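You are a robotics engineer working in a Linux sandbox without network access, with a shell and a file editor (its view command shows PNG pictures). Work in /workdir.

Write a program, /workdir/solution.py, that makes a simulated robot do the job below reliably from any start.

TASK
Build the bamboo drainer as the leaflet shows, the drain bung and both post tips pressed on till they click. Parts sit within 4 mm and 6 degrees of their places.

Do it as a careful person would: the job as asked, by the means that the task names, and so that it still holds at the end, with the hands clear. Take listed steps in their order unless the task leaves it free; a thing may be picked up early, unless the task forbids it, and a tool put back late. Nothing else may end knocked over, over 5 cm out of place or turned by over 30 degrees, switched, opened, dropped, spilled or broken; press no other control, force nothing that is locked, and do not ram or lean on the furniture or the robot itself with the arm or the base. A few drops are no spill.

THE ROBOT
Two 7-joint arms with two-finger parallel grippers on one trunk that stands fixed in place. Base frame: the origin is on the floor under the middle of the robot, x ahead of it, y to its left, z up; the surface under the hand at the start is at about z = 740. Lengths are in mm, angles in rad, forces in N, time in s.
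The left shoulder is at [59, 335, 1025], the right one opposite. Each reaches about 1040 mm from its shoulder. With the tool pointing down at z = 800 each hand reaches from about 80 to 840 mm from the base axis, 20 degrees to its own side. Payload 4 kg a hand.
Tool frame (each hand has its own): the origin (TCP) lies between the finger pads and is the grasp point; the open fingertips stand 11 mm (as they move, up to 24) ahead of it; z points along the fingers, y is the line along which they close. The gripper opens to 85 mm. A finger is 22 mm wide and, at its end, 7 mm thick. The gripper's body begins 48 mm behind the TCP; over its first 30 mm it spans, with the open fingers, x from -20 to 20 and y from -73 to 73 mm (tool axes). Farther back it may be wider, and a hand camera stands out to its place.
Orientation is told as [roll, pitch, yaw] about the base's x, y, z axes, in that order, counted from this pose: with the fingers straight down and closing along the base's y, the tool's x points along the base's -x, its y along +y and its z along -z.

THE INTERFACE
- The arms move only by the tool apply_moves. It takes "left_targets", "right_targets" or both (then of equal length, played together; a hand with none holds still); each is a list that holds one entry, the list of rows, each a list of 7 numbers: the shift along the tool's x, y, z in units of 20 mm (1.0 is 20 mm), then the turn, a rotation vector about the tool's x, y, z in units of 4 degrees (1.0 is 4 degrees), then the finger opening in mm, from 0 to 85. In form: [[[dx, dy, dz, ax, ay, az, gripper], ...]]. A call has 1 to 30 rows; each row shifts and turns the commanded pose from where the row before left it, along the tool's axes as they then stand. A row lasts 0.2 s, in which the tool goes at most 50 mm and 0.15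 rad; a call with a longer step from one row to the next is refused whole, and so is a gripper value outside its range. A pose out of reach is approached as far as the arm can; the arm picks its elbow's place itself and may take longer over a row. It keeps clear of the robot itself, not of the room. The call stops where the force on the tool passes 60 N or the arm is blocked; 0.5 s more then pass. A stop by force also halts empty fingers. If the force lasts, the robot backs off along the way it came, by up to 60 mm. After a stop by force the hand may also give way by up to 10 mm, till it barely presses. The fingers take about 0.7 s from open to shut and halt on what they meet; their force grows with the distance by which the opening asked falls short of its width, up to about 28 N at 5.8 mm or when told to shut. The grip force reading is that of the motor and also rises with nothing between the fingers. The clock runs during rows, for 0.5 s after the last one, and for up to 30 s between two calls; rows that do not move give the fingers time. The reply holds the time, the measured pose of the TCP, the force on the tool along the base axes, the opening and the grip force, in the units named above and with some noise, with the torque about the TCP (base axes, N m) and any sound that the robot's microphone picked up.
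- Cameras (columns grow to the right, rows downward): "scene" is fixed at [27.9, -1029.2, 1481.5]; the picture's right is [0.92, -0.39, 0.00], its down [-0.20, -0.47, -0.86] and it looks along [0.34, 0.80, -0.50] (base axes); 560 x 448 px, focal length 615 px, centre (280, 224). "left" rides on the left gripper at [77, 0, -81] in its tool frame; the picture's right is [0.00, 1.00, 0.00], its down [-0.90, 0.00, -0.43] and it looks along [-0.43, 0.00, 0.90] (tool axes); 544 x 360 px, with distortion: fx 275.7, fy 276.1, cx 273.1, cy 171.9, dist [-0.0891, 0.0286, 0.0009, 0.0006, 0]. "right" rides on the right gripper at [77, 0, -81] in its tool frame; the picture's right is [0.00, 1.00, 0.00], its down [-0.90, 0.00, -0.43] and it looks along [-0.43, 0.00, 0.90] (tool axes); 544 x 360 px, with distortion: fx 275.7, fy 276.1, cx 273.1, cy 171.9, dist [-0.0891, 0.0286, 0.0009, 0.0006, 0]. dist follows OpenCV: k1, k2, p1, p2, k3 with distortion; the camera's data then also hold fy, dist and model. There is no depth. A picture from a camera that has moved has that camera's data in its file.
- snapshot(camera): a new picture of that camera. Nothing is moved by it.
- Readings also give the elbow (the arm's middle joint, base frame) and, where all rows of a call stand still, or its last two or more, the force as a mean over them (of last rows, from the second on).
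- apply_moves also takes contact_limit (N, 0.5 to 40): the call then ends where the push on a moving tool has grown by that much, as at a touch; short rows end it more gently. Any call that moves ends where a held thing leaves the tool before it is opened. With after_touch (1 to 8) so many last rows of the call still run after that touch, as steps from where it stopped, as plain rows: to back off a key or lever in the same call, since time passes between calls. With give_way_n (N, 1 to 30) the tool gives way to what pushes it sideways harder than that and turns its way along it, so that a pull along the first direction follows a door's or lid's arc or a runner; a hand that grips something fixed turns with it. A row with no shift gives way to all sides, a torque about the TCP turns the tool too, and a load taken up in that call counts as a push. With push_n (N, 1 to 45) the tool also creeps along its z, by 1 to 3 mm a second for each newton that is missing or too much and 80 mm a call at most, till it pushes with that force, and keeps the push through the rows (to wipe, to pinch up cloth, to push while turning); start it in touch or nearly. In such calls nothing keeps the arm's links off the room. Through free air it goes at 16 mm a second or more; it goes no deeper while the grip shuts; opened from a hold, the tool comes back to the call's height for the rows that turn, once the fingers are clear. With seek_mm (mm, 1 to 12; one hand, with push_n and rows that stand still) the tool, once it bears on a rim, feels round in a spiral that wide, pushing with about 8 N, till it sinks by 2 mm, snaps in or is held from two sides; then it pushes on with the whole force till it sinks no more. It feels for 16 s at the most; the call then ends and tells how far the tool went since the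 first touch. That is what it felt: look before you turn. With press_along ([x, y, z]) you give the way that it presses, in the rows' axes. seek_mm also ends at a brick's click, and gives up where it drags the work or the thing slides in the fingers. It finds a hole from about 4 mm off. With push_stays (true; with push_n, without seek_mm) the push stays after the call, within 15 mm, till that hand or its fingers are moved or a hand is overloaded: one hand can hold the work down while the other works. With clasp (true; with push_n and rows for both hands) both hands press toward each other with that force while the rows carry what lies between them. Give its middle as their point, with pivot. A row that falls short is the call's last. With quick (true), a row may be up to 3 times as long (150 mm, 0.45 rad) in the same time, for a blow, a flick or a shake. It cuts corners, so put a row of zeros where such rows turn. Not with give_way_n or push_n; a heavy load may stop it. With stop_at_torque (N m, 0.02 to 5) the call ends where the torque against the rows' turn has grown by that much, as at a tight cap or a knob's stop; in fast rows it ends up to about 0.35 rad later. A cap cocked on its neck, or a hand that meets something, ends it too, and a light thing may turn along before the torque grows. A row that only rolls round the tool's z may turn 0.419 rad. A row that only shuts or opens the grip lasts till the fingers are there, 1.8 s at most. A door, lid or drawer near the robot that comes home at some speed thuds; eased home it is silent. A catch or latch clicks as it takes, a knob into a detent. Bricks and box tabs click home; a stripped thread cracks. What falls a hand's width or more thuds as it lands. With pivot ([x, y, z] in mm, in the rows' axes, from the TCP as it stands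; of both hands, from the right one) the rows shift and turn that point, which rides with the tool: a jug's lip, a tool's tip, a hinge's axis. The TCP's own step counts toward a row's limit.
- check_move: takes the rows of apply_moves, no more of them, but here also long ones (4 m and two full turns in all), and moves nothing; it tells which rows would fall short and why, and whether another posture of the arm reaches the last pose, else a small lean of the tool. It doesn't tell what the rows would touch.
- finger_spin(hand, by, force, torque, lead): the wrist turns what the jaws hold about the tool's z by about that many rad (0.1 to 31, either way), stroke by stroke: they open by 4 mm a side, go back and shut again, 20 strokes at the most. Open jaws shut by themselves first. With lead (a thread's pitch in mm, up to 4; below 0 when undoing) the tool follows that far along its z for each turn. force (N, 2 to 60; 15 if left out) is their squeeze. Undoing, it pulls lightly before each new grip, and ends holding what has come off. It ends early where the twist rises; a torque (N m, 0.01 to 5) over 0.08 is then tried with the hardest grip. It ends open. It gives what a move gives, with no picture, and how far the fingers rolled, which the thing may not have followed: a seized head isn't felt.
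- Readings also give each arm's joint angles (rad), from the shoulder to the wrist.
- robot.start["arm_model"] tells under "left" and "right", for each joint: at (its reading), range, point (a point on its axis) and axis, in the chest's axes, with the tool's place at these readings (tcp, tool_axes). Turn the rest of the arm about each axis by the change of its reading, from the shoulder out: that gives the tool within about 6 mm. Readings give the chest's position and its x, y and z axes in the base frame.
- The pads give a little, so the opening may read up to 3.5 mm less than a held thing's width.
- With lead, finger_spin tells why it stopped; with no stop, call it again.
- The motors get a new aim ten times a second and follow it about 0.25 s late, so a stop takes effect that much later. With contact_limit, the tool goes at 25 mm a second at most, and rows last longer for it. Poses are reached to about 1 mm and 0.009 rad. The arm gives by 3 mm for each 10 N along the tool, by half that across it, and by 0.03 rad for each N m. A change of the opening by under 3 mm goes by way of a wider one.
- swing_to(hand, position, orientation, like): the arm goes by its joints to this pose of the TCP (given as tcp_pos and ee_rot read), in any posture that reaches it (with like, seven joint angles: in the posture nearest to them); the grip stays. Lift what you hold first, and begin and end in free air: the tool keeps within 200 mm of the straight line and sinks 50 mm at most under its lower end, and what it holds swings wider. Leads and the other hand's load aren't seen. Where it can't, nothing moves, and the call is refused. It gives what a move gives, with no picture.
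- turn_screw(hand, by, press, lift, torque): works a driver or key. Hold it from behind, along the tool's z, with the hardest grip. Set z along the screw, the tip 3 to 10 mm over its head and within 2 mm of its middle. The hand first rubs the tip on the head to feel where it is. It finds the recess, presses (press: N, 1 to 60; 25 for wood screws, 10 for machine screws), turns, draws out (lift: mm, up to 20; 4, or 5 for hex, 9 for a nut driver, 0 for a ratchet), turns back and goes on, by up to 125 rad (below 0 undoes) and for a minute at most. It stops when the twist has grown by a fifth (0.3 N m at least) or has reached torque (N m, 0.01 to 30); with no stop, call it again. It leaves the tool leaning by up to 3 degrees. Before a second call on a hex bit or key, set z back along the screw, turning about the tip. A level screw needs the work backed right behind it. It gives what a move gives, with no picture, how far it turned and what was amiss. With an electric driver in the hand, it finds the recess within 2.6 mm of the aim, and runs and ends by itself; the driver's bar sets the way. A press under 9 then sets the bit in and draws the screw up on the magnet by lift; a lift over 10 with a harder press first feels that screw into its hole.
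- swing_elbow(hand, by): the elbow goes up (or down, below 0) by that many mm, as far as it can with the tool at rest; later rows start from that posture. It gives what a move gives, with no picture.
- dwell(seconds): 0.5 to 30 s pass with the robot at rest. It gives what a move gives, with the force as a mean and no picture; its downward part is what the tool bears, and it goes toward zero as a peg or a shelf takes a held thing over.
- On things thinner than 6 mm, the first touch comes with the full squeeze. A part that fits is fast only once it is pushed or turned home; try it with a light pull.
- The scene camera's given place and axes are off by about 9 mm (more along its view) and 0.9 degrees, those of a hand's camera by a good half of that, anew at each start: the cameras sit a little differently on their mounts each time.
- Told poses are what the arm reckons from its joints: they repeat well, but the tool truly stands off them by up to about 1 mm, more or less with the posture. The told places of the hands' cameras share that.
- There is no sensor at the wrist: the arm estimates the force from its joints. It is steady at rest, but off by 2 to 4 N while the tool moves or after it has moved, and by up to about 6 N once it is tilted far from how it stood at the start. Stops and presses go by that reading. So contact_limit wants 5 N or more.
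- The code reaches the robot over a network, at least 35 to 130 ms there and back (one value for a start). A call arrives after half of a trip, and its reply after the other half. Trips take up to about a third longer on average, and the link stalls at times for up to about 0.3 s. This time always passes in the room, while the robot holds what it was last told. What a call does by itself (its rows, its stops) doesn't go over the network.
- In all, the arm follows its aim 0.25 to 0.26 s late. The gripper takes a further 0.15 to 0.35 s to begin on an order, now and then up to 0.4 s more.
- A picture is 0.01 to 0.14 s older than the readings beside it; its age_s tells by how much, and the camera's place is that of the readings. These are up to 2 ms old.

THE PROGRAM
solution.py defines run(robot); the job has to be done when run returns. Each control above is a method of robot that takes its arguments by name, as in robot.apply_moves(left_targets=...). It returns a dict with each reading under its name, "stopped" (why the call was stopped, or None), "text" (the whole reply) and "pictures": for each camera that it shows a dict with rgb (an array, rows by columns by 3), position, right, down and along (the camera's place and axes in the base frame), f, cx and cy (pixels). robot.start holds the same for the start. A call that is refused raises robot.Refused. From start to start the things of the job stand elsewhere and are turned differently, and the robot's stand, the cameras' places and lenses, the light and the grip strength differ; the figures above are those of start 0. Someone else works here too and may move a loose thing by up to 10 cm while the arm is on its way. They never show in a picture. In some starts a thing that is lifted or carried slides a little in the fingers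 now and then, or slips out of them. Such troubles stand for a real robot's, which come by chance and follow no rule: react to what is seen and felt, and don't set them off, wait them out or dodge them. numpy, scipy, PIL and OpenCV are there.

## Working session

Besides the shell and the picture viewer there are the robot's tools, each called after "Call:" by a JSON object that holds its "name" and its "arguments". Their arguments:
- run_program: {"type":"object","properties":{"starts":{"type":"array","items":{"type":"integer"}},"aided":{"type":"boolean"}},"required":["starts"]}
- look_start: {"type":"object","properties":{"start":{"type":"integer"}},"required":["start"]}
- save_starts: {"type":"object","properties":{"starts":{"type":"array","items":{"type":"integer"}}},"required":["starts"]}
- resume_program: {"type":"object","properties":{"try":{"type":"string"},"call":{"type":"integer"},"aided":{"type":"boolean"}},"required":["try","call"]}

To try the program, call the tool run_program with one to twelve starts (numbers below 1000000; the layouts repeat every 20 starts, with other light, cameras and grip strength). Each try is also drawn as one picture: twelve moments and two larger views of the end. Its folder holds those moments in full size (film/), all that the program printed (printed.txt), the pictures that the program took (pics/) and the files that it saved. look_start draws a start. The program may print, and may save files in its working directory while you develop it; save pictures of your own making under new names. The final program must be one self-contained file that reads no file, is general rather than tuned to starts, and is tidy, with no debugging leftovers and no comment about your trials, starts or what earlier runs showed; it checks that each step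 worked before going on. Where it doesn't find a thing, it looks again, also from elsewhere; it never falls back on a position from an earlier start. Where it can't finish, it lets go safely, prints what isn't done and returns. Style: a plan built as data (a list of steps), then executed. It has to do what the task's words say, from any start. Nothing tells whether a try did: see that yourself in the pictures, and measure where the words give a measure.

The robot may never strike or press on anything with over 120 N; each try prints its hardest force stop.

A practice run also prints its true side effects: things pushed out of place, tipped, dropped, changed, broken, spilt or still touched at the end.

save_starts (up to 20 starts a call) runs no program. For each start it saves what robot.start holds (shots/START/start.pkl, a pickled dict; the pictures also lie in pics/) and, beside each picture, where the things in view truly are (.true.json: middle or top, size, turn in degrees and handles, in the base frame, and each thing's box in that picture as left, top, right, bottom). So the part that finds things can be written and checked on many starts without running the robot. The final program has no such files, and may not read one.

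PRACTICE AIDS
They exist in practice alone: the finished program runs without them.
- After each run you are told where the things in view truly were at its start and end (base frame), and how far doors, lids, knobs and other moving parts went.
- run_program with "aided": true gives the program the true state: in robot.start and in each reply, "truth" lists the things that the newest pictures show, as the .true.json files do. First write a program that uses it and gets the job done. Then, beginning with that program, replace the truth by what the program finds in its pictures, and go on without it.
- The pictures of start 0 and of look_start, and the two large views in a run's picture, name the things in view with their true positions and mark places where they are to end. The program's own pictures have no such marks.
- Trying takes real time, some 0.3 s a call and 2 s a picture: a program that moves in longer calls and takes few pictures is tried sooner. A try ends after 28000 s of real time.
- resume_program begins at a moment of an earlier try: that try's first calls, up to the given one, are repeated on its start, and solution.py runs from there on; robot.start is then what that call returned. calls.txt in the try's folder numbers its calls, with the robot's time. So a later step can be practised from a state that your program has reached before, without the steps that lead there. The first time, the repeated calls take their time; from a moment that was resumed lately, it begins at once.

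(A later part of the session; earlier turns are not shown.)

View /workdir/tmp/end034.png

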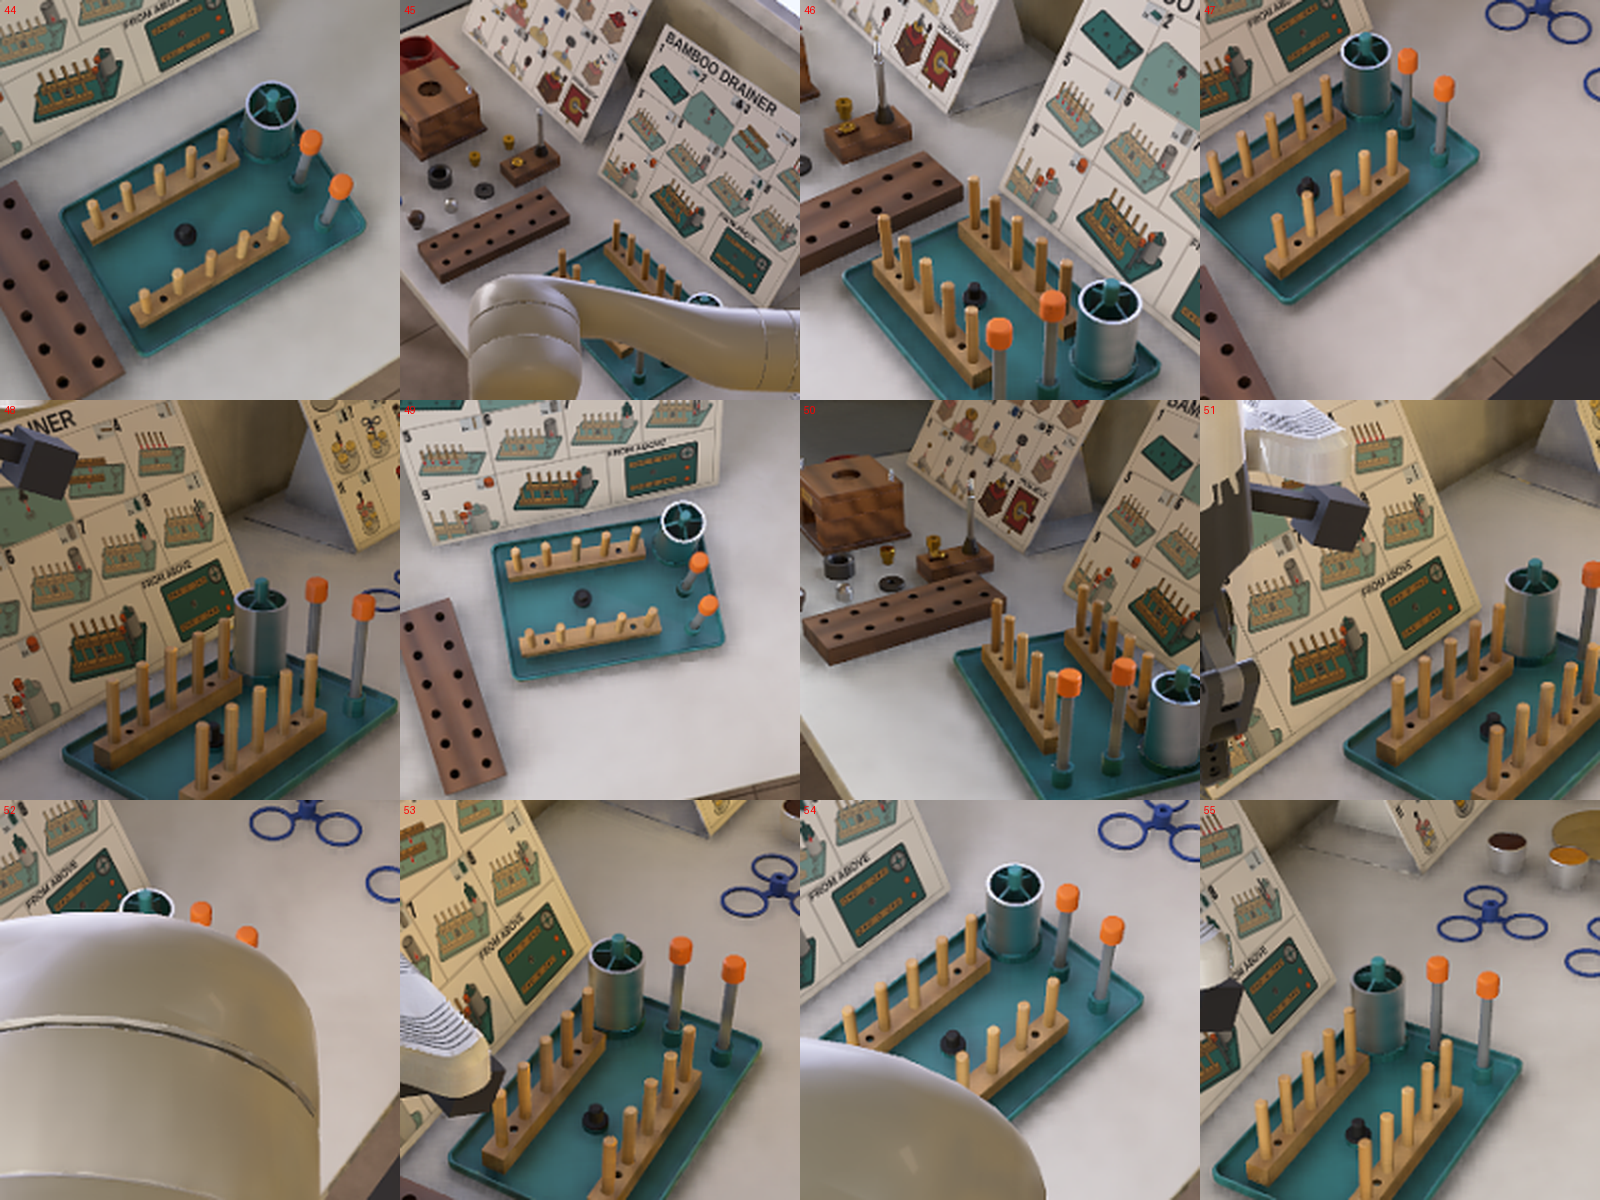

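```bash
cd /workdir && ls runs/034_start45/pics/*.png | tail -8 && python -c "
from PIL import Image, ImageDraw
import glob
fs=sorted(glob.glob('runs/034_start45/pics/*.png'))[-9:]
sheet=Image.new('RGB',(3*544,3*360))
for i,f in enumerate(fs):
    c=Image.open(f).convert('RGB').resize((544,360))
    ImageDraw.Draw(c).text((4,4),f.split('/')[-1],fill=(255,0,0))
    sheet.paste(c,((i%3)*544,(i//3)*360))
sheet.save('tmp/end034_45.png')
"; grep -n -i "click\|snap" solution.py | head -30; tail -15 runs/034_start45/calls.txt
```

```text
runs/034_start45/pics/393_left.png
runs/034_start45/pics/402_left.png
runs/034_start45/pics/408_right.png
runs/034_start45/pics/416_right.png
runs/034_start45/pics/424_right.png
runs/034_start45/pics/427_right.png
runs/034_start45/pics/434_right.png
runs/034_start45/pics/442_right.png
160:    clicks: bool = False
165:    "bung": Part(14, 13, 26, depth=7, sure=0.68, clicks=True),
171:    "tip": Part(22, 4, 20, depth=12, sure=0.65, clicks=True),
870:        self.asked, self.clicks, self.shunned = WIDE_OPEN, 0, []
953:            self.clicks += bool(re.search(r"heard:.*(snap|click)", self.reply["text"]))
1012:        picture = self.robot.snapshot(camera=self.name)["pictures"][self.name]
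1743:        arm.clicks = 0
1744:        seated, home = self.line_up(thing, step), 4.5 if part.clicks else 3
1750:        if height > home and not sank and not (part.clicks and arm.clicks):
1761:            if part.clicks and not arm.clicks:
1772:            if not arm.clicks:
1793:        """Sees that a part is home, and presses on one that has not clicked yet."""
1796:        if part.clicks and arm.clicks:
1800:        if part.clicks and misfit < part.depth:
1801:            self.arm.clicks, thing.lost = 0, False
1803:            if self.arm.clicks:
1807:        if misfit > (1.2 if part.clicks else 3):
385 682.2 s apply_moves
386 683.6 s apply_moves
387 684.9 s apply_moves
388 685.7 s apply_moves
389 688.5 s apply_moves
390 688.5 s snapshot
391 690.2 s apply_moves
392 691.1 s apply_moves
393 693.3 s apply_moves
394 696.3 s apply_moves
395 697.6 s apply_moves
396 699.0 s apply_moves
397 699.1 s snapshot
398 699.9 s apply_moves
399 705.3 s apply_moves
```

View /workdir/tmp/end034_45.png

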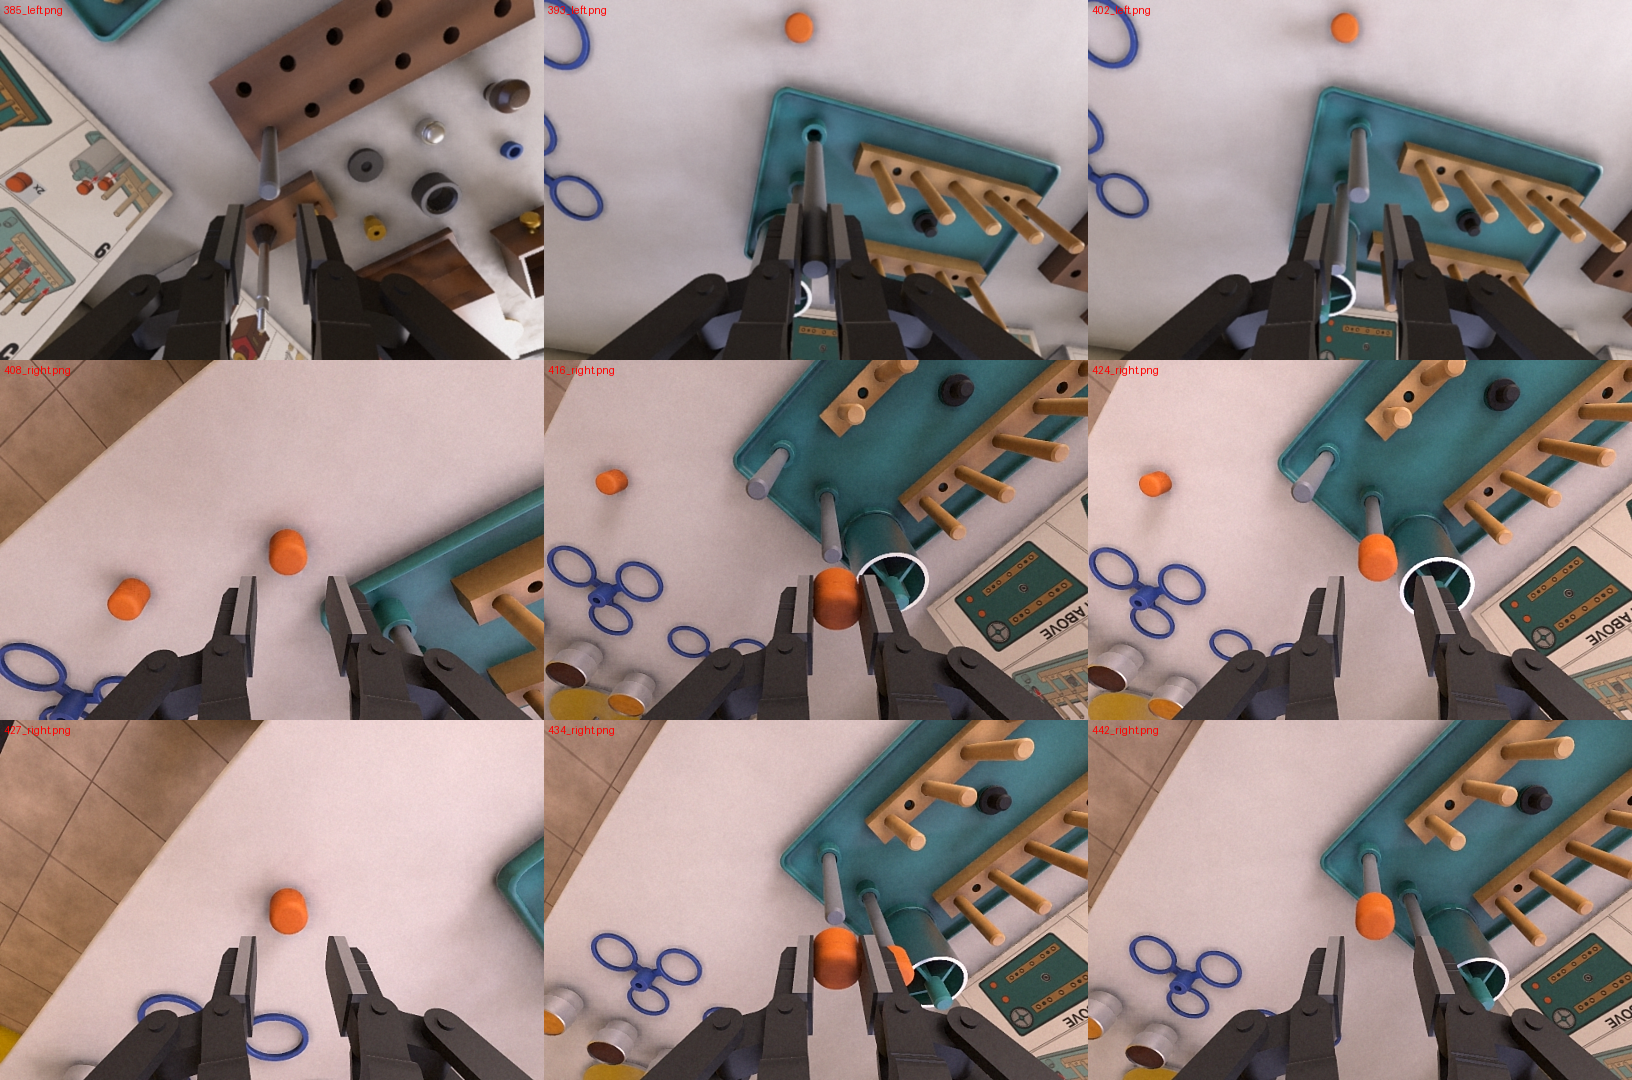

